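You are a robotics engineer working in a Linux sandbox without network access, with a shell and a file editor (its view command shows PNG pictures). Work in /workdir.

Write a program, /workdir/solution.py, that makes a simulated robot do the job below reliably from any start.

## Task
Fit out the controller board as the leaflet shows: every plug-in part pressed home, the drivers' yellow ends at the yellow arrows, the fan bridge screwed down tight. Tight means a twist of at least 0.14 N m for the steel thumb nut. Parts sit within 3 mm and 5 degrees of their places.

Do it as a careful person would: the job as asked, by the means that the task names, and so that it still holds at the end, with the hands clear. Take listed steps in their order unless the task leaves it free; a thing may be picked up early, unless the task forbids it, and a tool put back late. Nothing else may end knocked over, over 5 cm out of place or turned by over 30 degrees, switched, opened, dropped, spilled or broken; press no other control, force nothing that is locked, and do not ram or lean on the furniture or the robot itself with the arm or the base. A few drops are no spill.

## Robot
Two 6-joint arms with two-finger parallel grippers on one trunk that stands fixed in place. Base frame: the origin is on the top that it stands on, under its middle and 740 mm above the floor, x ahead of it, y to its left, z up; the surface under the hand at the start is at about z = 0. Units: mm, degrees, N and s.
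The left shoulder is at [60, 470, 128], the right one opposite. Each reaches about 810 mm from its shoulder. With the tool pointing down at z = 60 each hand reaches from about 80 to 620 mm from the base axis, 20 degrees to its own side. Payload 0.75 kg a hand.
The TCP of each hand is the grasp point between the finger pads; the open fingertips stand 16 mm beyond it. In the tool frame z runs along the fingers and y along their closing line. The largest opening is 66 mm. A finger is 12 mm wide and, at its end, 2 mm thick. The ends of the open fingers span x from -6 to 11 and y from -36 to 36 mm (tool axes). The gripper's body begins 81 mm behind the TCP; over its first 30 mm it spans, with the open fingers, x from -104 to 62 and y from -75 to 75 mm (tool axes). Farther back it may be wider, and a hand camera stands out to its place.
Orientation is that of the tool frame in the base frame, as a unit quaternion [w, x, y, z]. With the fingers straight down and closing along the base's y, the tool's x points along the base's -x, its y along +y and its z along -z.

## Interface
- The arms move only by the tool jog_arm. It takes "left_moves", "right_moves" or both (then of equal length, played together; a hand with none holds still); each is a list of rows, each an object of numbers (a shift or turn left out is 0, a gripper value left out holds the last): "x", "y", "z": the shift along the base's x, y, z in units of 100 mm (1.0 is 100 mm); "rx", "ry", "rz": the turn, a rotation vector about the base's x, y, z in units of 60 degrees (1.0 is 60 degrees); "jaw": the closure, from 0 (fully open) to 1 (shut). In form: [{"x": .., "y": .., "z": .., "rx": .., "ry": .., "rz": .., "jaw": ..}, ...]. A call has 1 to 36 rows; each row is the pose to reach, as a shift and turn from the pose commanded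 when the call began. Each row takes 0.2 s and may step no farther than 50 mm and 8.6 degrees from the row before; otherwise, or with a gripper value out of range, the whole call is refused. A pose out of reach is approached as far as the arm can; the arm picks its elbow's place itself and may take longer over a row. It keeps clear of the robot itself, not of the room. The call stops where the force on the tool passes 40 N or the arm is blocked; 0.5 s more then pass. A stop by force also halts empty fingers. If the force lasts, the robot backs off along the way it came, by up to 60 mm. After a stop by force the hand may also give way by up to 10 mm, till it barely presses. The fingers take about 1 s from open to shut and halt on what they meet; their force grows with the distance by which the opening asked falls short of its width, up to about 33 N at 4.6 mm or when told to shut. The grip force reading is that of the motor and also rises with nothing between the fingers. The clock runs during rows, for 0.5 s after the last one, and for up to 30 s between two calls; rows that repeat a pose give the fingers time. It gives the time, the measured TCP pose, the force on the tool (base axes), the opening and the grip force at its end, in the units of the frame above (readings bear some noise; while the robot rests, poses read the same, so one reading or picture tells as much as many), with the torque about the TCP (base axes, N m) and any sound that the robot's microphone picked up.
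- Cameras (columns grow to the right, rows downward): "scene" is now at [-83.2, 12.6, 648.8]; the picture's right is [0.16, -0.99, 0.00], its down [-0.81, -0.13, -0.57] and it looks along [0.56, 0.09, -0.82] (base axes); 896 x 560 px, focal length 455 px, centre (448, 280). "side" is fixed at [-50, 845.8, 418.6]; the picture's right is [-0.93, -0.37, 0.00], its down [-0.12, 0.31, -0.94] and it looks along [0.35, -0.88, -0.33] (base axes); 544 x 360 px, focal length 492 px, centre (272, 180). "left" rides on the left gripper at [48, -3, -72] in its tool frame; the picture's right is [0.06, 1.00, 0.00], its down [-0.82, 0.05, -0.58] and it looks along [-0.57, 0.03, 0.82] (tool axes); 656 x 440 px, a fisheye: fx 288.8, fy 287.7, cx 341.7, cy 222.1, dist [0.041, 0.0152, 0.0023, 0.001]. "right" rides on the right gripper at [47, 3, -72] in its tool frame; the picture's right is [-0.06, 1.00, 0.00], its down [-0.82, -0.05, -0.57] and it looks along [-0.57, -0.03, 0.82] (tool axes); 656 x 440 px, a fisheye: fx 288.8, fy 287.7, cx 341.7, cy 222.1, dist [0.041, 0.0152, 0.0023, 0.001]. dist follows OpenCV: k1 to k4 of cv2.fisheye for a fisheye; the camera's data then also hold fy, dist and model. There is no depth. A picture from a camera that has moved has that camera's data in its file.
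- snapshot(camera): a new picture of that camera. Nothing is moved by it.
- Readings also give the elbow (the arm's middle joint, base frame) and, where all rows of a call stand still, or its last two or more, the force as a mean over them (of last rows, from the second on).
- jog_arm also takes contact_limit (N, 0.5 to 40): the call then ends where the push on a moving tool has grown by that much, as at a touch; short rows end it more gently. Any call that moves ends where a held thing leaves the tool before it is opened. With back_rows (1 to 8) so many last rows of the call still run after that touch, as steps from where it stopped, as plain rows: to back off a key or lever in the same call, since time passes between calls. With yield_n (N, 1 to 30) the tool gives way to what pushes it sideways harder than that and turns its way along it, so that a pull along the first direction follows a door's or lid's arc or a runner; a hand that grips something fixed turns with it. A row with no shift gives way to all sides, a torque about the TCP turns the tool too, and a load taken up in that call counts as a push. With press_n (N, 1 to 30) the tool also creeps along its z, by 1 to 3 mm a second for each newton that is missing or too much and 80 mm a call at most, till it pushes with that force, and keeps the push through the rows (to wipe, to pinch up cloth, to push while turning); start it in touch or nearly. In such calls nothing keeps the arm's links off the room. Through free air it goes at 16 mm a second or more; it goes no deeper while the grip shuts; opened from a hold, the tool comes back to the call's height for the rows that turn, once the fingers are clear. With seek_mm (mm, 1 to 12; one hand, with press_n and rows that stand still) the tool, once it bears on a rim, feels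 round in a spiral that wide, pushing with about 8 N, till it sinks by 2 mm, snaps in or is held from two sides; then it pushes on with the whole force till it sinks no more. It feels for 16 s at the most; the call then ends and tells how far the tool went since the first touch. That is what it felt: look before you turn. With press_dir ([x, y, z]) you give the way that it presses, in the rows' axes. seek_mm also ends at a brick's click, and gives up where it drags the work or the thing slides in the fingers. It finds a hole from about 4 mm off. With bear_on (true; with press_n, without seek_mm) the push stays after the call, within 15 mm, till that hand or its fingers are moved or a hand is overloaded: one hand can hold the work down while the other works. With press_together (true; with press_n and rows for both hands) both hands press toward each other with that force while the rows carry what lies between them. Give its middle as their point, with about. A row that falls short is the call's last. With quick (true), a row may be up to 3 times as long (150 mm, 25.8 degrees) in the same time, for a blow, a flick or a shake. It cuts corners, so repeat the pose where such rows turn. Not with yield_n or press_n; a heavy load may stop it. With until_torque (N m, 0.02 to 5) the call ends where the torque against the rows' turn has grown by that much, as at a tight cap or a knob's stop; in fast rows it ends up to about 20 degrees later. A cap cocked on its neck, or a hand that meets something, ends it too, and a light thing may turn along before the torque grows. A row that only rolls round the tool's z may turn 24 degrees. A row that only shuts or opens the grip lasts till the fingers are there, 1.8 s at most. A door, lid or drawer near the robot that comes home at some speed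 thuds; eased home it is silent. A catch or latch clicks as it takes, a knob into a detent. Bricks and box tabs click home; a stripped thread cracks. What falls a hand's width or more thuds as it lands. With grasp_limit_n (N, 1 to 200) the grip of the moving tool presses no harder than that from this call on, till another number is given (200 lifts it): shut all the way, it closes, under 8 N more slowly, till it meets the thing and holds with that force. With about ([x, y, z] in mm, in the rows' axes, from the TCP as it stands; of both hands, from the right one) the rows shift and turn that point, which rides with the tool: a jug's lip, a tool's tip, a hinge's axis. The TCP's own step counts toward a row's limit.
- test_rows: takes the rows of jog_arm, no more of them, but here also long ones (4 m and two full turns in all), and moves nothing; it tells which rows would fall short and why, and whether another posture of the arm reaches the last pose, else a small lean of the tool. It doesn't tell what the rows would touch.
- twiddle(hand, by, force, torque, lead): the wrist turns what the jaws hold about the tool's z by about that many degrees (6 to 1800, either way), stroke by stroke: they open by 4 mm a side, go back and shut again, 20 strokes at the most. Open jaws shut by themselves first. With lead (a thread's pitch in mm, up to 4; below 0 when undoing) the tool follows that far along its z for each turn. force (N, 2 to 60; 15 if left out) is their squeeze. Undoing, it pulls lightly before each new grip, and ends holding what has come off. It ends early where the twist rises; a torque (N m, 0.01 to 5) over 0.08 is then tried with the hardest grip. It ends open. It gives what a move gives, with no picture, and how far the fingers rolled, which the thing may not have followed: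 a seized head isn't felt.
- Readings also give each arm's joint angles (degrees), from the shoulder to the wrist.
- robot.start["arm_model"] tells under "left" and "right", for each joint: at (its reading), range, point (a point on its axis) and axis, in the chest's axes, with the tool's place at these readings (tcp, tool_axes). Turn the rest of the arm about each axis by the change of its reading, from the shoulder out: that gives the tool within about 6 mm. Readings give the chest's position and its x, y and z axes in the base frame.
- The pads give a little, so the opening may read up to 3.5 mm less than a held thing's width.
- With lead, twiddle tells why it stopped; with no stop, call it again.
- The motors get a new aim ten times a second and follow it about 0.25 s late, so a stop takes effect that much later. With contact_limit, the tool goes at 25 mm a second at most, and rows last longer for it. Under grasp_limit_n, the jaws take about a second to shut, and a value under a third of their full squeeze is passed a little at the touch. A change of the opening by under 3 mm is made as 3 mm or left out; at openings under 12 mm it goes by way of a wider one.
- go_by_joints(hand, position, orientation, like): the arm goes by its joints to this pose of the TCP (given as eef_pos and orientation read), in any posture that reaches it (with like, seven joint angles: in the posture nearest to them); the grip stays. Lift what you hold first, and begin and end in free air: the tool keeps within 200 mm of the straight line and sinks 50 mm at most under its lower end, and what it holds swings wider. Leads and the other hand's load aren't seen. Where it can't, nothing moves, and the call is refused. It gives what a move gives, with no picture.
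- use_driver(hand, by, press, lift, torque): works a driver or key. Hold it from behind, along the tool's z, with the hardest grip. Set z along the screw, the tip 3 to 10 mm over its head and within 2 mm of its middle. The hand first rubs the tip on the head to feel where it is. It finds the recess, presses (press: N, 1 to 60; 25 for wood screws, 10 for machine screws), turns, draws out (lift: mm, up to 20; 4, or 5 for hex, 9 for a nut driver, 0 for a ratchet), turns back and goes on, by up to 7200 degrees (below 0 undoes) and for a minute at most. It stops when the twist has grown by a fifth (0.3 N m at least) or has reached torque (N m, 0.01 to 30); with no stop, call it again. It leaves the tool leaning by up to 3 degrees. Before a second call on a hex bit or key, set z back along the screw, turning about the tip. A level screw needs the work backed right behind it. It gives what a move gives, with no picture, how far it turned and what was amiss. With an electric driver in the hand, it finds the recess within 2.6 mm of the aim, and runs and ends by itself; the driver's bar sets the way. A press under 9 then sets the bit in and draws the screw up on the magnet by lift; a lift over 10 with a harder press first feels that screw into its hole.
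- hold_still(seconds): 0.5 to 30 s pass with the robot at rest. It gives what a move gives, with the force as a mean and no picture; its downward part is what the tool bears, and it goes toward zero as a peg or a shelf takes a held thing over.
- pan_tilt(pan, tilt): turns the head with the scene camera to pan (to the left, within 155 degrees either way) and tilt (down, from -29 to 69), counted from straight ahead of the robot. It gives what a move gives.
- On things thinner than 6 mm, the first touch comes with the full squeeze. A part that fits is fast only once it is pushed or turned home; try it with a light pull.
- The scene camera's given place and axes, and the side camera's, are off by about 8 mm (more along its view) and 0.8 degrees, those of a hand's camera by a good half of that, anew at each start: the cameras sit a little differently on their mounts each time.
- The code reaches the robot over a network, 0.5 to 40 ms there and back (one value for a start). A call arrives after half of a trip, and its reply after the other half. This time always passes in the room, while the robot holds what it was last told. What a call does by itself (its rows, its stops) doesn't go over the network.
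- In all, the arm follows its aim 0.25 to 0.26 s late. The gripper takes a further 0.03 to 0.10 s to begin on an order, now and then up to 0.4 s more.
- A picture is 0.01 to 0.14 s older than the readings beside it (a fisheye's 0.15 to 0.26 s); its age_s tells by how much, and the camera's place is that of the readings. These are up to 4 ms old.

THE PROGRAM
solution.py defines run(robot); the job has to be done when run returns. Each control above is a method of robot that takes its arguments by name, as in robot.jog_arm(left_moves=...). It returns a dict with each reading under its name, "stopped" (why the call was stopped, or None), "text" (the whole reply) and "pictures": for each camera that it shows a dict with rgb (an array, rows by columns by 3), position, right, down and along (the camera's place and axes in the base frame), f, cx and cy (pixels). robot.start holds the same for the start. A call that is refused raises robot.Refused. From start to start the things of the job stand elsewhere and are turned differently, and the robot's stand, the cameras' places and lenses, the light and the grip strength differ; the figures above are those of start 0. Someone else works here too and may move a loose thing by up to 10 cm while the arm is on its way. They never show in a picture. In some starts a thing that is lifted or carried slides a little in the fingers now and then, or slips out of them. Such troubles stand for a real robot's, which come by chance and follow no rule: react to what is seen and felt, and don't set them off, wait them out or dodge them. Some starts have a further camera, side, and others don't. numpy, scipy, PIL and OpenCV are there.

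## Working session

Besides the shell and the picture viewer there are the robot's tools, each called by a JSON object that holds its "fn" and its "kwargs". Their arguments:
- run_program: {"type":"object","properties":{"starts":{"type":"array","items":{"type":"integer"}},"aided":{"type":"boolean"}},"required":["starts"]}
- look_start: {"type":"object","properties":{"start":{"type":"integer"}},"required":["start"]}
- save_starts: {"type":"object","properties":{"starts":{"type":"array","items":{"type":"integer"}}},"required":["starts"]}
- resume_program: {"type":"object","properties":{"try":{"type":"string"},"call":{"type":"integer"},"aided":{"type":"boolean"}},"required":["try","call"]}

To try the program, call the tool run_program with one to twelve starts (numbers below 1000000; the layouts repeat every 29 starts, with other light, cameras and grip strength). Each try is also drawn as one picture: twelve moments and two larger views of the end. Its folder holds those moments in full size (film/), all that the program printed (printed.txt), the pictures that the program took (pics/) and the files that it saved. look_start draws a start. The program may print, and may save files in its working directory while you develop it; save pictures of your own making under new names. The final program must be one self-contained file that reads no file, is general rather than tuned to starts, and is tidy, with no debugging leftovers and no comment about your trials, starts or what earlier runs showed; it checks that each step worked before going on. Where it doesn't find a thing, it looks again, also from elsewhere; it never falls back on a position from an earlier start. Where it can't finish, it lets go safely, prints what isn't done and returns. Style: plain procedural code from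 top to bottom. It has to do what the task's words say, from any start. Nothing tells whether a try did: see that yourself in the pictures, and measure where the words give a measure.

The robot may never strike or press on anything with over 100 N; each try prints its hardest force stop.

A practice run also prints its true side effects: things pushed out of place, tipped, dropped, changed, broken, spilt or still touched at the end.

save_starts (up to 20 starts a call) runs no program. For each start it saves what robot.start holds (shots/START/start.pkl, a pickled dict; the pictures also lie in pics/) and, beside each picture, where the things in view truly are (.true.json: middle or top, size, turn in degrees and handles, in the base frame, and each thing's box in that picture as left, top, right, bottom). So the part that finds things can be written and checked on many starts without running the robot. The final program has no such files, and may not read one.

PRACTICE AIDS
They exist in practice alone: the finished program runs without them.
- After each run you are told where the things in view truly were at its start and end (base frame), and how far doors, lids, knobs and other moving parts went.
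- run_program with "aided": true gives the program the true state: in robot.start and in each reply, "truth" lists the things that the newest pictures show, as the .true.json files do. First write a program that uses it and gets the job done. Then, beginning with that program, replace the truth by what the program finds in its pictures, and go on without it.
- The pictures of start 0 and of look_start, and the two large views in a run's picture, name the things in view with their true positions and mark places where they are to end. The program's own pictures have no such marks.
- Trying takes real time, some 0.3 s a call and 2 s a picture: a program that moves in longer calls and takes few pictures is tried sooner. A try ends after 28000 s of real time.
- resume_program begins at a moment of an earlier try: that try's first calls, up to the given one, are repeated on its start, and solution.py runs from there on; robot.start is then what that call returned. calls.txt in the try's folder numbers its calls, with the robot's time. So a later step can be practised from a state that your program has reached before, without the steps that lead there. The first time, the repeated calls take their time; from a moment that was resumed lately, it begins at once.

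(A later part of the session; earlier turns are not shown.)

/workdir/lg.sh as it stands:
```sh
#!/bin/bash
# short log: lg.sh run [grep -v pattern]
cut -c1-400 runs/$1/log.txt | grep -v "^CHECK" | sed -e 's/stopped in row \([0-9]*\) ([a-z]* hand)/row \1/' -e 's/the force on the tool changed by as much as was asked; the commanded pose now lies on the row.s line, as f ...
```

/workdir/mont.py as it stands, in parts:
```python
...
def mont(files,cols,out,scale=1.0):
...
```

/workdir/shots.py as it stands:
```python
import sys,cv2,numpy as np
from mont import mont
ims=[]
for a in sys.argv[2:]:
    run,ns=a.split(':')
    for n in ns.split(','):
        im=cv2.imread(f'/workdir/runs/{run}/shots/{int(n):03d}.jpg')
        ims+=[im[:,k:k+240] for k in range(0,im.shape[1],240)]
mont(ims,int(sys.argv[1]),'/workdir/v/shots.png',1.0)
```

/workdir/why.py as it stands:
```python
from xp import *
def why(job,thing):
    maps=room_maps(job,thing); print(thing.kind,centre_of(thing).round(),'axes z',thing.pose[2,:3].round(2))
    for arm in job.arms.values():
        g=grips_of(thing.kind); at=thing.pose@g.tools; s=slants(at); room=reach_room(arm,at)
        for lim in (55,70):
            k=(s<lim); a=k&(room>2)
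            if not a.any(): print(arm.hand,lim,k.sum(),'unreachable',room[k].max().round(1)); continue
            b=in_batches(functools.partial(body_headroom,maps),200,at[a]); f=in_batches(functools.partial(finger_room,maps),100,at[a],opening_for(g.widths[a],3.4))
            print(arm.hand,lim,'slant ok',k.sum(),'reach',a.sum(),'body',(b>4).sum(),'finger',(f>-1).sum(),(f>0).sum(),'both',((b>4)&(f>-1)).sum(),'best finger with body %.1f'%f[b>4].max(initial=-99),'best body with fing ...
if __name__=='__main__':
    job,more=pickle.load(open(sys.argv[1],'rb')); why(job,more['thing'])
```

View /workdir/v/shots.png

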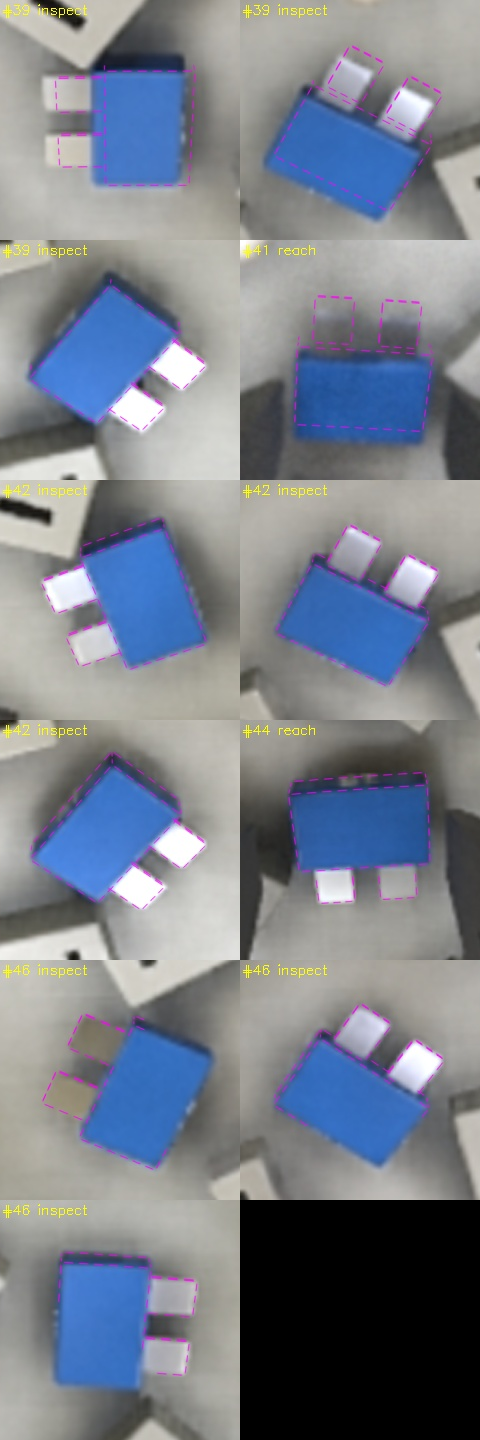

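```bash
cd /workdir; sed -n '1900,1930p;1960,1975p' runs/031_start21/calls.txt | cut -c1-260; grep -n "^26[0-9][0-9]" runs/031_start21/log.txt | cut -c1-200 | head -24; cat src/c_arm.py
```

```text
1900 2605.0 s go_by_joints
1901 2606.0 s go_by_joints
1902 2606.7 s jog_arm
1903 2606.7 s snapshot
1904 2608.1 s jog_arm
1905 2609.8 s jog_arm
1906 2610.6 s jog_arm
1907 2611.3 s jog_arm
1908 2612.1 s jog_arm
1909 2612.1 s snapshot
1910 2613.0 s jog_arm
1911 2613.7 s jog_arm
1912 2614.5 s jog_arm
1913 2615.2 s jog_arm
1914 2616.0 s jog_arm
1915 2616.7 s jog_arm
1916 2617.5 s jog_arm
1917 2618.3 s jog_arm
1918 2621.2 s jog_arm
1919 2622.3 s jog_arm
1920 2624.7 s go_by_joints
1921 2625.6 s go_by_joints
1922 2626.5 s jog_arm
1923 2627.4 s go_by_joints
1924 2628.8 s go_by_joints
1925 2629.6 s go_by_joints
1926 2630.3 s jog_arm
1927 2630.4 s snapshot
1928 2631.5 s go_by_joints
1929 2633.8 s go_by_joints
1930 2634.5 s jog_arm
1960 2673.2 s jog_arm
1961 2673.3 s snapshot
1962 2674.6 s jog_arm
1963 2676.1 s jog_arm
1964 2677.2 s go_by_joints
1965 2679.0 s jog_arm
1966 2680.7 s jog_arm
1967 2682.5 s jog_arm
1968 2682.5 s snapshot
1969 2684.4 s jog_arm
1970 2685.4 s jog_arm
1971 2686.5 s go_by_joints
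1972 2687.6 s jog_arm
1973 2688.6 s go_by_joints
1974 2690.3 s jog_arm
1975 2691.3 s go_by_joints
504:2600/1901/398 inspect nut trust 0.47 met 0.72 ok #164
505:2600/1901/398 plan left  worth 2.62 hold 0.94 margin 3.0 slant 1 width 19.6 up [-0.02  0.01  1.  ] 
506:2607/1906/399 reach left 11 met 0.79 [-0.   0.1  0.2 -0.1 -0.1  0. ] fix [ 0.   0.1  0.   0.  -0.1 -0. ] #165
507:2612/1912/400 reach left 0 met 0.79 [-0.  -0.   0.  -0.1 -0.4  0.1] fix [-0.2 -0.2  0.  -0.  -0.   0. ] #166
508:2618/1920/400 at grip [  3.95  -1.58 -32.55] gap 29.1 F [-0.5, 1.6, 2.3] 
509:2622/1922/400 take failed 
510:2625/1923/400 swing stopped left stopped (left hand): the force on the tool passed its limit at 48 N (the readings are from after the stop); the commanded pose is now the measured one 
511:2626/1925/400 stop left stopped in row 1 (left hand): the force on the tool passed its limit at 56 N (the readings are from after the stop); the commanded pose is now the measured one [-2.7, 4.7, 
512:2627/1926/400 swing stopped left stopped in row 1 (left hand): the force on the tool passed its limit at 56 N (the readings are from after the stop); the commanded pose is now the measured one 
513:2629/1927/400 swing stopped left stopped (left hand): the force on the tool passed its limit at 45 N (the readings are from after the stop); the commanded pose is now the measured one 
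514:2637/1937/402 inspect nut trust 0.01 met 0.32 true [205.0, 193.0, 7.0] yaw 148.0 tilt 0, off [-2.4 -0.9  8.1] tilt 88 #167
515:2653/1950/407 search near [199. 226.   7.] [('nut', '0.47', 'ok')] 
516:2661/1951/407 swing stopped left stopped (left hand): the force on the tool passed its limit at 52 N (the readings are from after the stop); the commanded pose is now the measured one 
517:2670/1961/408 inspect nut trust 0.51 met 0.76 ok #168
518:2670/1961/409 plan left  worth 2.63 hold 0.94 margin 3.0 slant 0 width 19.6 up [-0.01 -0.    1.  ] 
519:2673/1964/409 reach left 11 met 0.25 [-0.2 -0.5 -0.3  0.5 -0.1  0. ] fix [ 0.1 -0.4  1.3 -0.1 -0.1 -0. ] #169
520:2676/1966/409 stop left stopped in row 4 (left hand): the force on the tool passed its limit at 52 N (the readings are from after the stop); the commanded pose is now the measured one [0.6, 2.3, 5
521:2682/1971/409 reach left 0 met 0.24 [-0.1 -0.1  0.2 -0.5 -0.3  0.1] fix [ 1.8 -0.1  1.3  0.   0.   0. ] #170
522:2685/1973/409 stop left stopped in row 3 (left hand): the force on the tool passed its limit at 44 N (the readings are from after the stop); the commanded pose is now the measured one [1.0, 0.8, 9
523:2688/1975/409 stop left stopped in row 3 (left hand): the force on the tool passed its limit at 42 N (the readings are from after the stop); the commanded pose is now the measured one [0.4, 3.7, 9
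524:2690/1977/409 stop left stopped in row 4 (left hand): the force on the tool passed its limit at 42 N (the readings are from after the stop); the commanded pose is now the measured one [0.1, 1.6, 1
525:2693/1979/409 stop left stopped in row 3 (left hand): the force on the tool passed its limit at 43 N (the readings are from after the stop); the commanded pose is now the measured one [-0.1, 2.9, 
526:2695/1981/409 stop left stopped in row 3 (left hand): the force on the tool passed its limit at 45 N (the readings are from after the stop); the commanded pose is now the measured one [-0.2, 3.0, 
527:2697/1983/409 stop left stopped in row 3 (left hand): the force on the tool passed its limit at 43 N (the readings are from after the stop); the commanded pose is now the measured one [0.9, 3.3, 9


# ---------------------------------------------------------------- the arms: geometry and calibration

JOINT_AXES = np.array([-Z, Y, Y, -X, Y, -X])
TOOL_TURN = np.array([-Z, Y, X]).T
FULL_GAP = 66.0
# How far off may be: six joint zeros and two sags (degrees), the arm's foot and its camera's mount (mm, radians).
ERROR_SPREAD = np.array([1.0, 0.7, 0.7, 3, 3, 3, 0.5, 0.5, 8, 8, 2, 0.004, 0.004, 0.002, 3, 3, 7, 0.008, 0.008, 0.008])
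FRICTION = np.array([0.2, 1.0, 0.42, 0.4, 0.28, 0.3])
MODEL_NOISE = np.array([0.7, 0.7, 0.7, 0.003, 0.003, 0.003])


def read_tool(reply, hand):
    w, x, y, z = reply[hand + "_orientation"]
    return pose(Rotation.from_quat([x, y, z, w]).as_matrix(), reply[hand + "_eef_pos"])


def read_camera(picture):
    axes = np.array([picture["right"], picture["down"], picture["along"]]).T
    return pose(Rotation.from_matrix(axes).as_matrix(), picture["position"])


def make_arm(start, hand):
    model = start["arm_model"][hand]
    chest = pose(np.array(start["chest axes"]).T, start["chest position"])
    shoulder, elbow, wrist, tcp = carry(chest, [model["point"][1], model["point"][3], model["point"][5], model["tcp"]])
    arm = Record(hand=hand, shoulder=shoulder, links=[0, norm(elbow - shoulder), norm(wrist - elbow), 0, 0, norm(tcp - wrist)],
                 errors=np.zeros(len(ERROR_SPREAD)), doubt=np.diag(ERROR_SPREAD ** 2), sightings=[], fix=None, held=None, failures=[],
                 command=read_tool(start, hand), gap=start[hand + "_finger_gap"], jaw=0.0,
                 in_step=False, leads=np.c_[[0, -0.5, -0.4, 0, -0.1, 0], FRICTION],
                 lead_doubts=np.array([np.diag([0.5, 0.3]) ** 2 * friction for friction in FRICTION]))
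    readings, ranges = np.delete(model["at"], 2), np.delete(model["range"], 2, 0)
    arm.joints = joints_for(arm, arm.command, readings)
    arm.senses = np.sign(np.sum(np.delete(model["axis"], 2, 0) @ chest[:3, :3].T * chain(arm, arm.joints)[2], 1))
    arm.zeros = arm.joints - arm.senses * readings
    arm.limits = np.sort(arm.senses[:, None] * ranges, 1) + arm.zeros[:, None]
    arm.home = np.array([15 * np.sign(shoulder[1]), -88, 85, 0, 93, 15 * np.sign(shoulder[1])])
    arm.mount = inverse(arm.command) @ read_camera(start["pictures"][hand])
    arm.grip = inverse(arm.mount)
    return arm


def chain(arm, joints):
    """The tool's pose at these joint angles, with each joint's place and axis."""
    turn, point, points, axes = np.eye(3), arm.shoulder, [], []
    for axis, angle, link in zip(JOINT_AXES, joints, arm.links):
        points.append(point)
        axes.append(turn @ axis)
        turn = turn @ turn_about(axis, angle)
        point = point + link * turn[:, 0]
    return pose(turn @ TOOL_TURN, point), np.array(points), np.array(axes)


def joints_for(arm, tools, like):
    """The joint angles for tool poses, in the posture nearest to like; nan where it is too far."""
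    _, upper, fore, _, _, hand = arm.links
    x, y, z = np.moveaxis(tools[..., :3, 3] - hand * tools[..., :3, 2] - arm.shoulder, -1, 0)
    bend = (x * x + y * y + z * z - upper ** 2 - fore ** 2) / (2 * upper * fore)
    waist, elbow = np.arctan2(y, x), np.arccos(np.where(np.abs(bend) <= 1, bend, np.nan))
    lift = -np.arctan2(z, np.hypot(x, y)) - np.arctan2(fore * np.sin(elbow), upper + fore * bend)
    across = np.stack([-np.sin(waist), np.cos(waist), 0 * waist], -1)
    along = np.cos(lift + elbow)[..., None] * np.cross(across, Z) - np.sin(lift + elbow)[..., None] * Z
    rest = np.stack([along, across, np.cross(along, across)], -2) @ tools[..., :3, :3] @ TOOL_TURN.T
    joints = np.degrees(np.stack([-waist, lift, elbow, np.arctan2(-rest[..., 1, 0], -rest[..., 2, 0]),
                                  np.arccos(np.clip(rest[..., 0, 0], -1, 1)), np.arctan2(-rest[..., 0, 1], rest[..., 0, 2])], -1))
    flipped = wrapped(joints * [1, 1, 1, 1, -1, 1] + [0, 0, 0, 180, 0, 180])
    ways = [np.abs(posture - like)[..., 3:5].sum(-1, keepdims=True) for posture in (joints, flipped)]
    return np.where(ways[1] < ways[0], flipped, joints)


def wrapped(degrees):
    return (degrees + 180) % 360 - 180


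def sags(joints):
    """How strongly gravity bends the shoulder and the elbow, roughly from 0 to 1."""
    upper, fore = np.cos(np.radians([joints[..., 1], joints[..., 1] + joints[..., 2]]))
    return np.stack([0.55 * upper + 0.45 * fore, fore], -1)


def joint_errors(arm, joints):
    return arm.errors[:6] + (arm.errors[6:8] * sags(joints)) @ np.eye(2, 6, 1)


def true_foot(arm):
    return shift(*arm.shoulder) @ nudged(np.eye(4), arm.errors[8:14]) @ shift(*-arm.shoulder)


def true_mount(arm):
    return arm.mount @ nudged(np.eye(4), arm.errors[14:])


def model_camera(arm, joints):
    """Where the hand's camera truly is at these joint readings, and how each of the arm's errors nudges it."""
    tool, points, axes = chain(arm, joints + joint_errors(arm, joints))
    camera = true_foot(arm) @ tool @ true_mount(arm)
    by_joint = np.radians(np.c_[np.cross(axes, camera[:3, 3] - points), axes])
    by_foot = np.r_[np.eye(3, 6), np.c_[np.cross(np.eye(3), camera[:3, 3] - arm.shoulder), np.eye(3)]]
    return camera, np.r_[by_joint, by_joint[1:3] * sags(joints)[:, None], by_foot, np.kron(np.eye(2), camera[:3, :3].T)].T


def calibrate(arm, rounds):
    """Fits the arm's errors to the places at which its camera has found itself."""
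    for _ in range(rounds):
        matrix, pull = np.diag(ERROR_SPREAD ** -2), -arm.errors * ERROR_SPREAD ** -2
        for sighting in arm.sightings:
            camera, moves = model_camera(arm, sighting.joints)
            miss = step_between(camera, sighting.pose)
            weighted = moves.T @ sighting.certainty / np.sqrt(1 + (miss @ sighting.certainty @ miss) / 30)
            matrix, pull = matrix + weighted @ moves, pull + weighted @ miss
        arm.doubt = inverse(matrix)
        arm.errors = arm.errors + arm.doubt @ pull


def local_fix(arm, camera):
    """What the last picture showed the model to be off by, fading with the way from where it was taken."""
    if arm.fix is None:
        return np.zeros(6)
    return arm.fix.step * np.exp(-(distance(camera, arm.fix.camera) / 150) ** 2 - (angle_between(camera, arm.fix.camera) / 45) ** 2)


def tool_at(arm, joints=None):
    """The true pose of the tool at some joint readings, by default the present ones."""
    camera = model_camera(arm, arm.joints if joints is None else joints)[0]
    return nudged(camera, local_fix(arm, camera)) @ arm.grip


def joints_to(arm, tools, like):
    """The joint readings at which the tool truly has these poses."""
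    cameras = tools @ inverse(arm.grip)
    if cameras.ndim == 2:
        cameras = nudged(cameras, -local_fix(arm, cameras))
    joints = joints_for(arm, inverse(true_foot(arm)) @ cameras @ inverse(true_mount(arm)), like)
    return joints - joint_errors(arm, joints)


def joint_room(arm, joints):
    """How many degrees are left to the nearest joint limit or to a straight elbow or wrist; below zero out of reach."""
    room = np.minimum(joints - arm.limits[:, 0] - [0, 0, 27, 0, 0, 0], arm.limits[:, 1] - joints).min(-1)
    return np.nan_to_num(np.minimum(room, np.abs(joints[..., 4]) - 14), nan=-99)


def fingers_at(tool, gap):
    return [Record(kind="finger", shape=FINGERS[side], pose=tool @ shift(0, side * gap / 2, 0)) for side in (1, -1)]
```

```bash
cd /workdir; L() { ./lg.sh "$@" | sed 's/the force on the tool passed its limit at/FORCE/; s/(the readings.*//'; }; L 031_start23 "REFUSED\|lined\|push " 150 | awk '/=== task 9/,/done 10/' | head -90
```

```text
1412/1019/181 === task 9 orange plug 
1424/1030/182 inspect orange plug trust 0.38 met 0.63 ok #69
1424/1030/197 plan right worth 1.14 hold 0.47 margin 3.0 slant 0 width 22.0 up [ 0. -1. 0.] 
1441/1033/197 reach right 11 met 0.62 [-0.1 0. 0. 0. -0.1 -0.4] fix [-0.3 0. -0.1 -0. -0.1 -0. ] #70
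1446/1037/197 reach right 0 met 0.77 [-0. -0. -0.2 0.2 -0.2 -0. ] fix [ 0.1 -0.1 -0.2 0. -0. -0. ] #71
1452/1041/197 at grip [-0.09 -0.27 -0.24] gap 31.0 F [-1.3, -0.2, -0.5] 
1453/1042/197 shut 20.9 of 22.0 
1461/1046/199 meeting [280. -10. 115.] slants 38.0 63.0 worth 0.72 hold 1.00 
1464/1051/200 held right met 0.76 trust 0.42 gap 20.9 moved [ 0.2 -0. 0.1 -0.4 0.5 0.1] true [273.0, -12.0, 114.0] yaw -163.0 tilt 64, off [-0.1 -0.3 
1469/1055/200 meeting [280. -10. 115.] slants 38.0 69.0 worth 0.71 hold 1.00 
1472/1060/200 held right met 0.75 trust 0.33 gap 20.9 moved [ 0.1 0. -0.1 0.1 0.3 0. ] true [274.0, -14.0, 116.0] yaw 169.0 tilt 70, off [-0.8 -0.6 -0
1472/1061/201 reach left 11 met 0.74 [-0.2 -0.4 0.1 -0.2 -0.2 -0.1] fix [ 0.1 -0.6 -0.2 0.1 -0. -0.1] #74
1480/1067/201 reach left 0 met 0.72 [ 0.1 0.1 0.7 0.1 -0.4 -0. ] fix [ 0.1 -0.4 -0.2 0.1 0.1 -0.1] #75
1486/1071/201 at grip [ 0.47 -0.46 0.01] gap 17.8 F [-0.2, 0.9, -1.3] 
1492/1072/201 shut 12.1 of 11.8 
1496/1075/201 swing stopped right stopped (right hand): FORCE 40 N 
1500/1077/202 swing stopped right stopped (right hand): the arm was blocked (hand on the other arm); the commanded pose is now the measured one 
1500/1077/202 put failed 
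1502/1078/202 swing stopped right stopped (right hand): FORCE 40 N 
1504/1079/203 swing stopped right stopped (right hand): FORCE 40 N 
1506/1080/204 swing stopped right stopped (right hand): FORCE 40 N 
1507/1081/204 swing stopped right stopped (right hand): FORCE 40 N 
1507/1081/204 no way to hover left 
1510/1083/205 swing stopped right stopped (right hand): FORCE 42 N 
1512/1085/205 swing stopped right stopped (right hand): FORCE 47 N 
1515/1087/206 swing stopped right stopped (right hand): FORCE 41 N 
1518/1089/207 swing stopped right stopped (right hand): FORCE 49 N 
1518/1089/207 no way to hover left 
1520/1091/207 swing stopped right stopped (right hand): FORCE 49 N 
1523/1093/208 swing stopped right stopped (right hand): FORCE 48 N 
1525/1095/208 swing stopped right stopped (right hand): FORCE 51 N 
1538/1103/209 lay down [184. -20. 8.1] up [0. 0. 1.] slant 0 [-0.41 -0.88 -0.36] 
1554/1117/211 inspect orange plug trust -0.05 met 0.04 true [319.0, -139.0, 12.0] yaw -118.0 tilt 7, off [-139.8 121.4 -1.6] tilt 173 #76
1568/1129/214 search near [184. -21. 11.] [] 
1621/1186/241 stock [('driver', 0.46, 'ok'), ('driver', 0.38, 'ok'), ('driver', 0.38, 'ok'), ('driver', 0.44, 'ok'), ('blue fuse', 0.09, 'ok'), ('red 
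1692/1241/268 stock [('driver', 0.46, 'ok'), ('driver', 0.38, 'ok'), ('driver', 0.38, 'ok'), ('driver', 0.44, 'ok'), ('blue fuse', 0.09, 'ok'), ('red 
1725/1250/270 inspect orange plug trust 0.04 met 0.64 true [319.0, -139.0, 12.0] yaw -118.0 tilt 7, off [-75.9 306.7 -1.8] tilt 11 #77
1739/1262/273 search near [249. 175. 13.] [('orange plug', '0.03', 'true [319.0, -139.0, 12.0] yaw -118.0 tilt 7, off [-184.8 17.5 -0.4] tilt 106')] 
1751/1271/275 inspect orange plug trust -0.04 met 0.09 true [319.0, -139.0, 12.0] yaw -118.0 tilt 7, off [-188.9 13.7 -2. ] tilt 178 #78
1766/1283/277 search near [ 143. -116. 12.] [] 
1817/1339/301 stock [('driver', 0.46, 'ok'), ('driver', 0.38, 'ok'), ('driver', 0.38, 'ok'), ('driver', 0.44, 'ok'), ('blue fuse', 0.09, 'ok'), ('red 
1886/1394/326 stock [('driver', 0.46, 'ok'), ('driver', 0.38, 'ok'), ('driver', 0.38, 'ok'), ('driver', 0.44, 'ok'), ('blue fuse', 0.09, 'ok'), ('red 
1955/1449/352 stock [('driver', 0.46, 'ok'), ('driver', 0.38, 'ok'), ('driver', 0.38, 'ok'), ('driver', 0.44, 'ok'), ('blue fuse', 0.09, 'ok'), ('red 
2026/1504/375 stock [('driver', 0.46, 'ok'), ('driver', 0.38, 'ok'), ('driver', 0.38, 'ok'), ('driver', 0.44, 'ok'), ('blue fuse', 0.09, 'ok'), ('red 
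2055/1513/377 inspect orange plug trust 0.01 met 0.35 true [319.0, -139.0, 12.0] yaw -118.0 tilt 7, off [-78.4 309. 1.1] tilt 157 #79
2069/1525/381 search near [248. 176. 12.] [('orange plug', '0.03', 'true [319.0, -139.0, 12.0] yaw -118.0 tilt 7, off [-188.1 17.3 -1.1] tilt 128')] 
2083/1535/383 inspect orange plug trust -0.04 met 0.10 true [319.0, -139.0, 12.0] yaw -118.0 tilt 7, off [-190.2 12.6 -1.5] tilt 178 #80
2097/1547/385 search near [ 139. -117. 11.] [] 
2147/1602/412 stock [('driver', 0.46, 'ok'), ('driver', 0.38, 'ok'), ('driver', 0.38, 'ok'), ('driver', 0.44, 'ok'), ('blue fuse', 0.09, 'ok'), ('red 
2180/1611/414 inspect orange plug trust 0.02 met 0.45 true [319.0, -139.0, 12.0] yaw -118.0 tilt 7, off [-78.1 310.7 -0. ] tilt 165 #81
2194/1623/418 search near [249. 175. 13.] [] 
2245/1678/445 stock [('driver', 0.46, 'ok'), ('driver', 0.38, 'ok'), ('driver', 0.38, 'ok'), ('driver', 0.44, 'ok'), ('blue fuse', 0.09, 'ok'), ('red 
2317/1733/472 stock [('driver', 0.46, 'ok'), ('driver', 0.38, 'ok'), ('driver', 0.38, 'ok'), ('driver', 0.44, 'ok'), ('blue fuse', 0.09, 'ok'), ('red 
2349/1742/474 inspect orange plug trust 0.04 met 0.65 true [319.0, -139.0, 12.0] yaw -118.0 tilt 7, off [-76.2 306.6 -1.6] tilt 9 #82
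2363/1754/479 search near [249. 174. 14.] [('orange plug', '0.04', 'true [319.0, -139.0, 12.0] yaw -118.0 tilt 7, off [-179.9 22.9 0.7] tilt 119')] 
2377/1763/481 inspect orange plug trust -0.03 met 0.13 true [319.0, -139.0, 12.0] yaw -118.0 tilt 7, off [-181.5 19. -2.9] tilt 97 #83
2377/1763/481 done 9 orange plug False rss 322 
2377/1763/481 === task 10 black plug 
2391/1775/484 search near [ 147. -111. 13.] [('black plug', '0.10', 'true [374.0, -81.0, 9.0] yaw -86.0 tilt 107, off [ -7.1 162. 5. ] tilt 121')] 
2404/1784/485 inspect black plug trust 0.27 met 0.52 ok #84
2404/1784/494 plan right worth 1.85 hold 0.64 margin 3.0 slant 12 width 6.4 up [-0.2 -0.94 -0.28] 
2416/1787/494 reach right 11 met 0.43 [-0.2 -0.2 0. -0. -0.3 0.5] fix [ 0.2 0.5 -0.3 0.1 -0.2 0. ] #85
2423/1793/495 reach right 0 met 0.54 [-0. -0.1 -0.2 -0.1 -0.4 0.6] fix [ 0. 0.1 -0.5 -0.1 -0. 0. ] #86
2430/1797/495 at grip [ 0.28 -0.07 0.63] gap 15.3 F [0.0, 0.2, -0.7] 
2430/1798/495 shut 5.4 of 6.4 
2439/1802/496 meeting [280. -10. 115.] slants 67.0 42.0 worth 1.30 hold 1.00 
2443/1807/497 held right met 0.53 trust 0.22 gap 5.4 moved [ 0.7 0. -0.3 -1.1 1. 0. ] true [273.0, -13.0, 119.0] yaw -159.0 tilt 42, off [-0.2 -0.5 0.
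2443/1808/497 reach left 11 met 0.45 [-0. -0. -0.2 0.6 0.2 -0.2] fix [ 0. 0.4 0.1 -0.1 0. 0. ] #88
2450/1813/497 reach left 0 met 0.50 [-0.2 -0.1 0.2 0.3 1.1 -0.1] fix [-0.3 0.4 -0. -0. -0. 0. ] #89
2456/1817/497 at grip [ 0.45 -0.01 0.64] gap 17.6 F [-0.7, 1.4, -1.6] 
2457/1818/497 shut 11.0 of 11.8 
2483/1839/499 held left met 0.56 trust 0.14 gap 11.0 moved [ 1.9 0.1 -0.6 -0.1 -1.2 0.1] true [240.0, 9.0, 129.0] yaw -14.0 tilt 42, off [-0.4 0. -0.4
2483/1839/500 goal slant 1 room 3.0 
2504/1854/500 lowered to 4.1 [ 1.26 -0.07 6.17] F [0.3, 2.2, 4.2] 
2506/1855/500 nudged [ 1.23 -0.1 5.36] [1.2, 2.3, 9.4] 
2515/1860/500 pushed [ 0.24 -0.15 -0.09] 
2520/1864/501 left true [241.0, 115.0, 25.0] yaw -90.0 tilt 0, off [-0.2 -0.2 -0.2] tilt 0 
2528/1873/503 inspect black plug trust 0.04 met 0.41 ok #91
2528/1874/503 SEAT black plug felt 0.0 aside 0.4 up 0.7 turn 3.4 true [241.0, 115.0, 25.0] yaw -90.0 tilt 0, off [-0.6 0.1 0.5] tilt 3 
2546/1885/503 eased 0.6 [-0.02 1.35 0.6 ] F [1.3, -3.0, 0.1] 
2560/1896/506 inspect black plug trust 0.04 met 0.40 ok #92
2560/1897/506 SEAT black plug felt 0.6 aside 1.1 up 0.6 turn 5.7 true [241.0, 115.0, 25.0] yaw -90.0 tilt 0, off [-1.3 0.2 0.4] tilt 5 
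2578/1908/506 eased 0.8 [0.55 1.98 0.76] F [-0.6, 2.0, -1.4] 
2591/1919/508 inspect black plug trust 0.03 met 0.36 true [241.0, 115.0, 25.0] yaw -90.0 tilt 0, off [-1.9 -1. 1.2] tilt 10 #93
2591/1920/508 SEAT black plug felt 0.8 aside 1.8 up 1.4 turn 10.1 true [241.0, 115.0, 25.0] yaw -90.0 tilt 0, off [-1.9 -1. 1.2] tilt 10 
2603/1929/511 inspect black plug trust 0.03 met 0.37 true [241.0, 115.0, 25.0] yaw -90.0 tilt 0, off [-1.9 -1.1 1.3] tilt 10 #94
2617/1941/516 search near [247. 119. 26.] [('black plug', '0.04', 'true [241.0, 115.0, 25.0] yaw -90.0 tilt 0, off [136.5 -16.6 -19.2] tilt 88')] 
2634/1952/518 inspect black plug trust 0.05 met 0.72 true [241.0, 115.0, 25.0] yaw -90.0 tilt 0, off [140.5 -21.7 -19.2] tilt 89 #95
2649/1964/526 search near [386. 103. 6.] [('black plug', '0.14', 'true [241.0, 115.0, 25.0] yaw -90.0 tilt 0, off [175. 82.9 -19.1] tilt 87')] 
2666/1973/528 inspect black plug trust 0.01 met 0.37 true [241.0, 115.0, 25.0] yaw -90.0 tilt 0, off [174.9 84.2 -18.4] tilt 93 #96
```

```bash
cd /workdir; L() { ./lg.sh "$@" | sed 's/the force on the tool passed its limit at/FORCE/; s/(the readings.*//'; }; L 031_start26 "REFUSED\|lined\|push \|stock" 140 | awk '/=== task 2/,/done 3/' | head -110
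```

```text
783/547/96 === task 2 driver 
795/557/98 inspect driver trust 0.58 met 0.73 ok #34
795/557/99 no plan 
808/566/100 inspect driver trust 0.57 met 0.73 ok #35
808/566/102 no plan 
820/575/103 inspect driver trust 0.59 met 0.74 ok #36
820/575/104 no plan 
832/584/106 inspect driver trust 0.59 met 0.74 ok #37
832/584/107 no plan 
844/593/108 inspect driver trust 0.59 met 0.73 ok #38
844/593/109 no plan 
856/602/111 inspect driver trust 0.59 met 0.74 ok #39
856/602/112 no plan 
869/611/114 inspect driver trust 0.58 met 0.74 ok #40
869/611/115 no plan 
881/620/117 inspect driver trust 0.58 met 0.73 ok #41
881/620/118 no plan 
894/629/119 inspect driver trust 0.59 met 0.74 ok #42
894/629/121 no plan 
906/638/122 inspect driver trust 0.57 met 0.73 ok #43
906/638/124 no plan 
919/647/125 inspect driver trust 0.57 met 0.73 ok #44
919/647/127 no plan 
931/656/128 inspect driver trust 0.56 met 0.73 ok #45
931/656/130 no plan 
944/665/131 inspect driver trust 0.58 met 0.73 ok #46
944/665/132 no plan 
956/674/134 inspect driver trust 0.58 met 0.74 ok #47
956/674/135 no plan 
968/683/137 inspect driver trust 0.59 met 0.74 ok #48
968/683/138 no plan 
981/692/139 inspect driver trust 0.58 met 0.73 ok #49
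981/692/140 no plan 
993/701/142 inspect driver trust 0.60 met 0.73 ok #50
993/701/143 no plan 
1005/710/144 inspect driver trust 0.59 met 0.74 ok #51
1005/710/146 no plan 
1017/719/147 inspect driver trust 0.58 met 0.75 ok #52
1017/719/148 no plan 
1029/728/150 inspect driver trust 0.59 met 0.73 ok #53
1029/728/151 no plan 
1029/728/151 done 2 driver False rss 315 
1029/728/151 === task 3 driver 
1042/737/152 inspect driver trust 0.58 met 0.74 ok #54
1042/737/154 no plan 
1054/746/155 inspect driver trust 0.58 met 0.74 ok #55
1054/746/156 no plan 
1066/755/157 inspect driver trust 0.58 met 0.73 ok #56
1066/755/159 no plan 
1078/764/160 inspect driver trust 0.58 met 0.74 ok #57
1078/764/161 no plan 
1090/773/162 inspect driver trust 0.60 met 0.74 ok #58
1090/773/163 no plan 
1102/782/165 inspect driver trust 0.59 met 0.73 ok #59
1102/782/166 no plan 
1114/791/167 inspect driver trust 0.59 met 0.72 ok #60
1114/791/168 no plan 
1126/800/170 inspect driver trust 0.58 met 0.74 ok #61
1126/800/171 no plan 
1138/809/172 inspect driver trust 0.58 met 0.72 ok #62
1138/809/173 no plan 
1150/818/175 inspect driver trust 0.57 met 0.73 ok #63
1150/818/176 no plan 
1162/827/177 inspect driver trust 0.59 met 0.74 ok #64
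1162/827/178 no plan 
1174/836/179 inspect driver trust 0.58 met 0.72 ok #65
1174/836/181 no plan 
1186/845/182 inspect driver trust 0.59 met 0.73 ok #66
1186/845/183 no plan 
1198/854/184 inspect driver trust 0.58 met 0.73 ok #67
1198/854/186 no plan 
1210/863/187 inspect driver trust 0.58 met 0.72 ok #68
1210/863/188 no plan 
1222/872/189 inspect driver trust 0.58 met 0.72 ok #69
1222/872/190 no plan 
1234/881/192 inspect driver trust 0.58 met 0.73 ok #70
1234/881/193 no plan 
1246/890/194 inspect driver trust 0.59 met 0.73 ok #71
1246/890/195 no plan 
1258/899/197 inspect driver trust 0.60 met 0.73 ok #72
1258/899/198 no plan 
1270/908/199 inspect driver trust 0.59 met 0.73 ok #73
1270/908/201 no plan 
1270/908/201 done 3 driver False rss 315 
```

```bash
cd /workdir; L() { ./lg.sh "$@" | sed 's/the force on the tool passed its limit at/FORCE/; s/(the readings.*//'; }; grep "no plan" runs/031_start26/log.txt | grep CHECK | head -2; python3 why.py runs/031_start26/ck/557.pkl;  L 031_start26 "REFUSED\|lined\|push \|reach" 140 | awk '/=== task 0/,/done 1/' | head -70; L 031_start26 "zzz" 600 | grep stock; grep -n "FORCE\|passed its" runs/031_start26/log.txt | cut -c1-80
```

```text
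CHECKPOINT 127 no plan
CHECKPOINT 557 no plan
driver [316. 411.  10.] axes z [-1.    0.   -0.06]
left 55 slant ok 568 reach 568 body 433 finger 0 0 both 0 best finger with body -7.7 best body with finger -99.0
left 70 slant ok 728 reach 618 body 433 finger 0 0 both 0 best finger with body -7.7 best body with finger -99.0
right 55 568 unreachable -99.0
right 70 728 unreachable -99.0
55/62/45 === task 0 driver 
94/71/47 inspect driver trust 0.52 met 0.63 ok #1
94/71/49 plan left worth 2.50 hold 1.00 margin 3.0 slant 0 width 12.7 up [0. 0. 1.] 
114/83/50 at grip [-1.04 0.27 0.81] gap 22.1 F [1.1, 0.3, -2.7] 
114/84/50 shut 11.8 of 12.7 
135/100/52 held left met 0.36 trust 0.08 gap 11.8 moved [-2.7 0.8 7. -3.1 -8.6 0.6] true [249.0, 14.0, 111.0] yaw 76.0 tilt 37, off [ 0.1 -0
135/100/52 goal slant 9 room 3.0 
139/101/52 swing stopped left stopped (left hand): the held thing left the tool; the commanded pose is now the measured one 
141/104/52 put failed 
141/104/52 SLIPPED OUT [324.43 218.87 97.97] 
154/118/56 search near [324. 219. 98.] [('driver', '0.28', 'ok')] 
167/127/57 inspect driver trust 0.58 met 0.73 ok #5
167/127/59 no plan 
180/136/60 inspect driver trust 0.62 met 0.69 ok #6
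180/136/61 plan left aside worth 1.07 hold 0.77 margin 3.0 slant 0 width 15.2 up [ 0. -0.01 -1. ] 
194/147/61 at grip [-0.12 -0.36 -0.24] gap 24.2 F [-0.5, 0.4, -0.5] 
195/148/61 shut 14.4 of 15.2 
205/154/62 lay down [159.95 28. 17. ] up [ 0. 0. -1.] slant 0 [-0.3 0.48 -0.18] 
221/168/64 inspect driver trust 0.48 met 0.60 ok #9
221/168/65 plan right worth 1.90 hold 0.77 margin 3.0 slant 5 width 20.4 up [ 0.01 -0.08 -1. ] 
238/180/66 at grip [ 1.44 0.73 -0.02] gap 29.0 F [0.1, -2.0, -1.4] 
239/181/66 shut 19.4 of 20.4 
248/185/67 meeting [210. -10. 190.] slants 90.0 91.0 worth 1.20 hold 1.00 
253/190/67 held right met 0.57 trust 0.15 gap 19.4 moved [ 0.4 -0. -0.2 -0.2 0.2 0.3] true [206.0, -5.0, 196.0] yaw 18.0 tilt 92, off [-1. 0
267/201/68 at grip [ 0.8 1.04 -0.04] gap 18.7 F [-0.8, 0.4, 0.3] 
268/202/68 shut 11.8 of 12.7 
296/221/69 held left met 0.54 trust 0.24 gap 11.8 moved [-0.2 -0.2 1.5 0.8 -0. 0.7] true [245.0, 15.0, 125.0] yaw -105.0 tilt 42, off [-0.2 
296/221/69 goal slant 1 room 3.0 
313/234/69 stop left row 5: FORCE 51 N 
315/236/69 stop left row 4: FORCE 42 N 
317/238/70 stop left row 3: FORCE 44 N 
318/239/70 lowered to 2.1 [ 3.61 -1.22 12.95] F [0.0, 3.2, 20.5] 
320/240/70 stop left row 6: FORCE 43 N 
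320/241/70 nudged [ 3.83 -1.17 12.96] [0.5, 3.3, 20.7] 
337/242/70 stop left None [-0.2, -4.3, 10.3] 
338/244/70 looked [-0.47 6.69 8.05] 
340/245/70 lifted out [-3.13 7.04 8.34] F [-0.8, 3.1, 17.0] gap 11.8 
358/260/71 held left met 0.57 trust 0.32 gap 11.8 moved [ 1.5 -0. -2.1 0.1 9.2 -0.8] true [239.0, 18.0, 99.0] yaw -102.0 tilt 42, off [ 0. -
358/260/72 goal slant 9 room 3.0 
363/264/72 stop left row 5: FORCE 42 N 
377/275/72 stop left row 6: FORCE 40 N 
377/276/72 lowered to 2.1 [ 1.11 -1.19 9.1 ] F [-2.3, 1.2, 15.4] 
380/277/72 stop left row 8: FORCE 46 N 
380/278/72 nudged [ 1.34 -1.5 9.03] [-2.0, 0.6, 16.2] 
397/279/72 stop left None [0.6, 3.5, 8.4] 
398/281/72 looked [ 4.82 -2.68 9.06] 
399/282/72 lifted out [ 4.23 -2.47 9.22] F [-1.6, 0.7, 10.4] gap 11.8 
418/297/74 held left met 0.52 trust 0.22 gap 11.8 moved [ 0.2 0.2 -2.8 -0.9 0.5 0.3] true [243.0, 19.0, 108.0] yaw -103.0 tilt 42, off [ 0.3
418/297/74 goal slant 10 room 1.5 
430/307/75 stop left row 5: FORCE 44 N 
432/309/75 stop left row 3: FORCE 44 N 
436/312/75 stop left row 4: FORCE 40 N 
439/315/75 stop left row 7: FORCE 41 N 
440/316/75 lowered to 2.1 [ 0.8 -2.19 12.22] F [-1.0, 0.8, 15.2] 
442/317/75 stop left row 7: FORCE 45 N 
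443/318/75 nudged [ 1.46 -2.52 12.03] [-2.1, 1.9, 16.2] 
459/319/75 stop left None [-4.5, 7.5, 11.3] 
460/321/75 looked [ 4.87 -1.94 11.93] 
462/322/75 lifted out [ 4.92 -2.27 12.35] F [-0.7, 2.1, 15.3] gap 11.8 
464/323/75 put failed 
469/328/76 lay down [160.05 28. 6.1 ] up [0. 0. 1.] slant 10 [ 0.37 -0.16 0.38] 
486/342/77 inspect driver trust 0.37 met 0.62 ok #18
486/342/78 plan left worth 2.41 hold 0.99 margin 3.0 slant 1 width 12.7 up [0.01 0.01 1. ] 
507/357/79 at grip [-1.09 -0.56 0.92] gap 21.8 F [-0.4, 4.3, -1.4] 
508/358/79 shut 11.8 of 12.7 
527/373/80 held left met 0.58 trust 0.28 gap 11.8 moved [-0.3 -0.1 0.1 0.3 -0. 0.4] true [252.0, 15.0, 132.0] yaw 75.0 tilt 42, off [-0.3 0.
527/373/81 goal slant 0 room 1.5 
548/388/81 lowered to 2.1 [ 0.25 -0.49 7.09] F [-2.5, 2.8, 4.5] 
551/389/81 nudged [ 0.35 -0.49 7.19] [-4.6, 3.6, 17.8] 
566/390/81 stop left row 10: SANK [0.3, 0.6, 2.6] 
55/62/45 stock [('red fuse', 0.62, 'ok'), ('driver', 0.51, 'ok'), ('driver', 0.51, 'ok'), ('orange plug', 0.47, 'ok'), ('green plug', 0.44, 'ok'), ('driver', 0.39, 'ok'), ('relay', 0.29, 'ok'), ('blue fuse', 0.54, 'ok'), ('nut', 0.49, 'ok'), ('nut', 0.33, 'ok'), ('memory stick', 
42:313/234/69 stop left stopped in row 5 (left hand): the force on the tool pass
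43:315/236/69 stop left stopped in row 4 (left hand): the force on the tool pass
45:317/238/70 stop left stopped in row 3 (left hand): the force on the tool pass
47:320/240/70 stop left stopped in row 6 (left hand): the force on the tool pass
54:363/264/72 stop left stopped in row 5 (left hand): the force on the tool pass
57:377/275/72 stop left stopped in row 6 (left hand): the force on the tool pass
59:380/277/72 stop left stopped in row 8 (left hand): the force on the tool pass
67:430/307/75 stop left stopped in row 5 (left hand): the force on the tool pass
68:432/309/75 stop left stopped in row 3 (left hand): the force on the tool pass
69:436/312/75 stop left stopped in row 4 (left hand): the force on the tool pass
71:439/315/75 stop left stopped in row 7 (left hand): the force on the tool pass
73:442/317/75 stop left stopped in row 7 (left hand): the force on the tool pass
517:2477/1766/313 stop left stopped in row 5 (left hand): the force on the tool 
519:2479/1768/313 stop left stopped in row 8 (left hand): the force on the tool 
556:2672/1908/340 stop left stopped in row 11 (left hand): the force on the tool
```

```bash
cd /workdir; ls runs/031_start26/pics | awk -F_ '$1>100 && $1<245 && /left.png/' | tr '\n' ' '; cat mont.py | head -20; python3 - <<'E'
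import cv2,glob,numpy as np,sys
sys.path.insert(0,'/workdir')
from mont import mont
fs=[f for f in sorted(glob.glob('runs/031_start26/pics/*left.png')) if int(f.split('/')[-1].split('_')[0]) in range(104,118) or int(f.split('/')[-1].split('_')[0]) in range(222,245)]
ims=[cv2.imread(f) for f in fs]
for i,f in zip(ims,fs): cv2.putText(i,f.split('/')[-1],(5,25),0,0.8,(0,255,255),2)
mont(ims[-6:],3,'/workdir/v/a.png',0.8)
E
```

```text
115_left.png 116_left.png 121_left.png 126_left.png 130_left.png 133_left.png 136_left.png 140_left.png 143_left.png 146_left.png 150_left.png 153_left.png 156_left.png 160_left.png 166_left.png 174_left.png 216_left.png 217_left.png 218_left.png 224_left.png import sys,cv2,numpy as np
def mont(files,cols,out,scale=1.0):
    ims=[cv2.imread(f) if isinstance(f,str) else f for f in files]
    ims=[cv2.resize(i,None,fx=scale,fy=scale,interpolation=cv2.INTER_CUBIC if scale>1 else cv2.INTER_AREA) for i in ims]
    h=max(i.shape[0] for i in ims);w=max(i.shape[1] for i in ims)
    rows=(len(ims)+cols-1)//cols
    o=np.zeros((rows*h,cols*w,3),np.uint8)
    for k,i in enumerate(ims):
        o[k//cols*h:k//cols*h+i.shape[0],k%cols*w:k%cols*w+i.shape[1]]=i
    cv2.imwrite(out,o)
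if __name__=='__main__':
    mont(sys.argv[4:],int(sys.argv[2]),sys.argv[1],float(sys.argv[3]))
```

View /workdir/v/a.png

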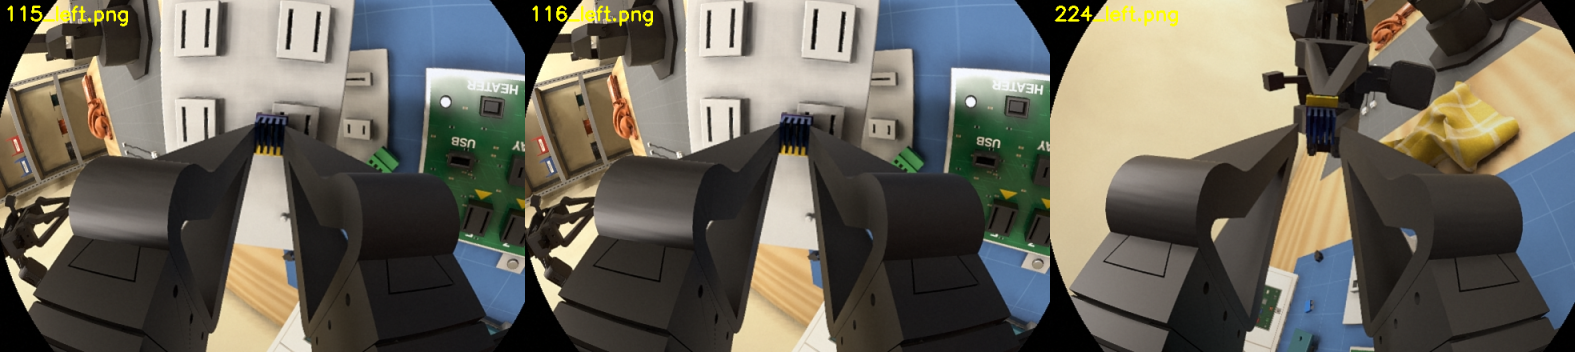

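```bash
cd /workdir; L() { ./lg.sh "$@" | sed 's/the force on the tool passed its limit at/FORCE/; s/(the readings.*//'; }; L 031_start63 "REFUSED\|lined\|push \|stock" 150 | awk '/=== task 6/,/done 6/' | head -16; python3 shots.py 2 031_start26:1,3 031_start63:$(L 031_start63 zzz 200 | awk '/=== task 6/,/done 6/' | grep -o "#[0-9]*" | head -4 | tr -d '#' | paste -sd,); python3 mont.py v/b.png 3 0.5 runs/031_start26/film/0[2345]*.png runs/031_start26/film/11*.png runs/031_start63/film/11*.png
```

```text
1356/971/198 === task 6 relay 
1364/980/199 inspect relay trust 0.25 met 0.65 ok #64
1364/980/201 plan left worth 2.30 hold 1.00 margin 3.0 slant 15 width 15.2 up [-0.02 0. 1. ] 
1374/985/202 reach left 11 met 0.57 [ 0.1 -0.1 -0.3 -0. -0.1 -0. ] fix [ 0.1 0.1 0.1 -0. -0. 0. ] #65
1381/991/202 reach left 0 met 0.72 [ 0.3 -0. 0.1 -0.2 -0.2 -0.3] fix [-0.3 0.5 -0. 0.1 -0. 0. ] #66
1388/995/202 at grip [ 0.03 -0.58 0.93] gap 23.7 F [2.5, -3.4, 0.6] 
1388/996/202 shut 14.4 of 15.2 
1412/1012/204 held left met 0.28 trust 0.01 gap 14.4 moved [ -4.3 0.1 4.6 -1.3 -14.4 -0.7] true [254.0, 22.0, 130.0] yaw 135.0 tilt 55, off [ 2.1 -3.3
1412/1012/204 goal slant 29 room 3.0 
1424/1020/205 stop left row 4: FORCE 40 N 
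1426/1023/205 stop left row 4: FORCE 40 N 
1429/1025/205 stop left row 5: FORCE 40 N 
1431/1027/205 stop left row 4: FORCE 41 N 
1433/1029/205 stop left row 5: FORCE 40 N 
1435/1031/205 stop left row 4: FORCE 40 N 
1438/1033/205 stop left row 9: FORCE 43 N 
```

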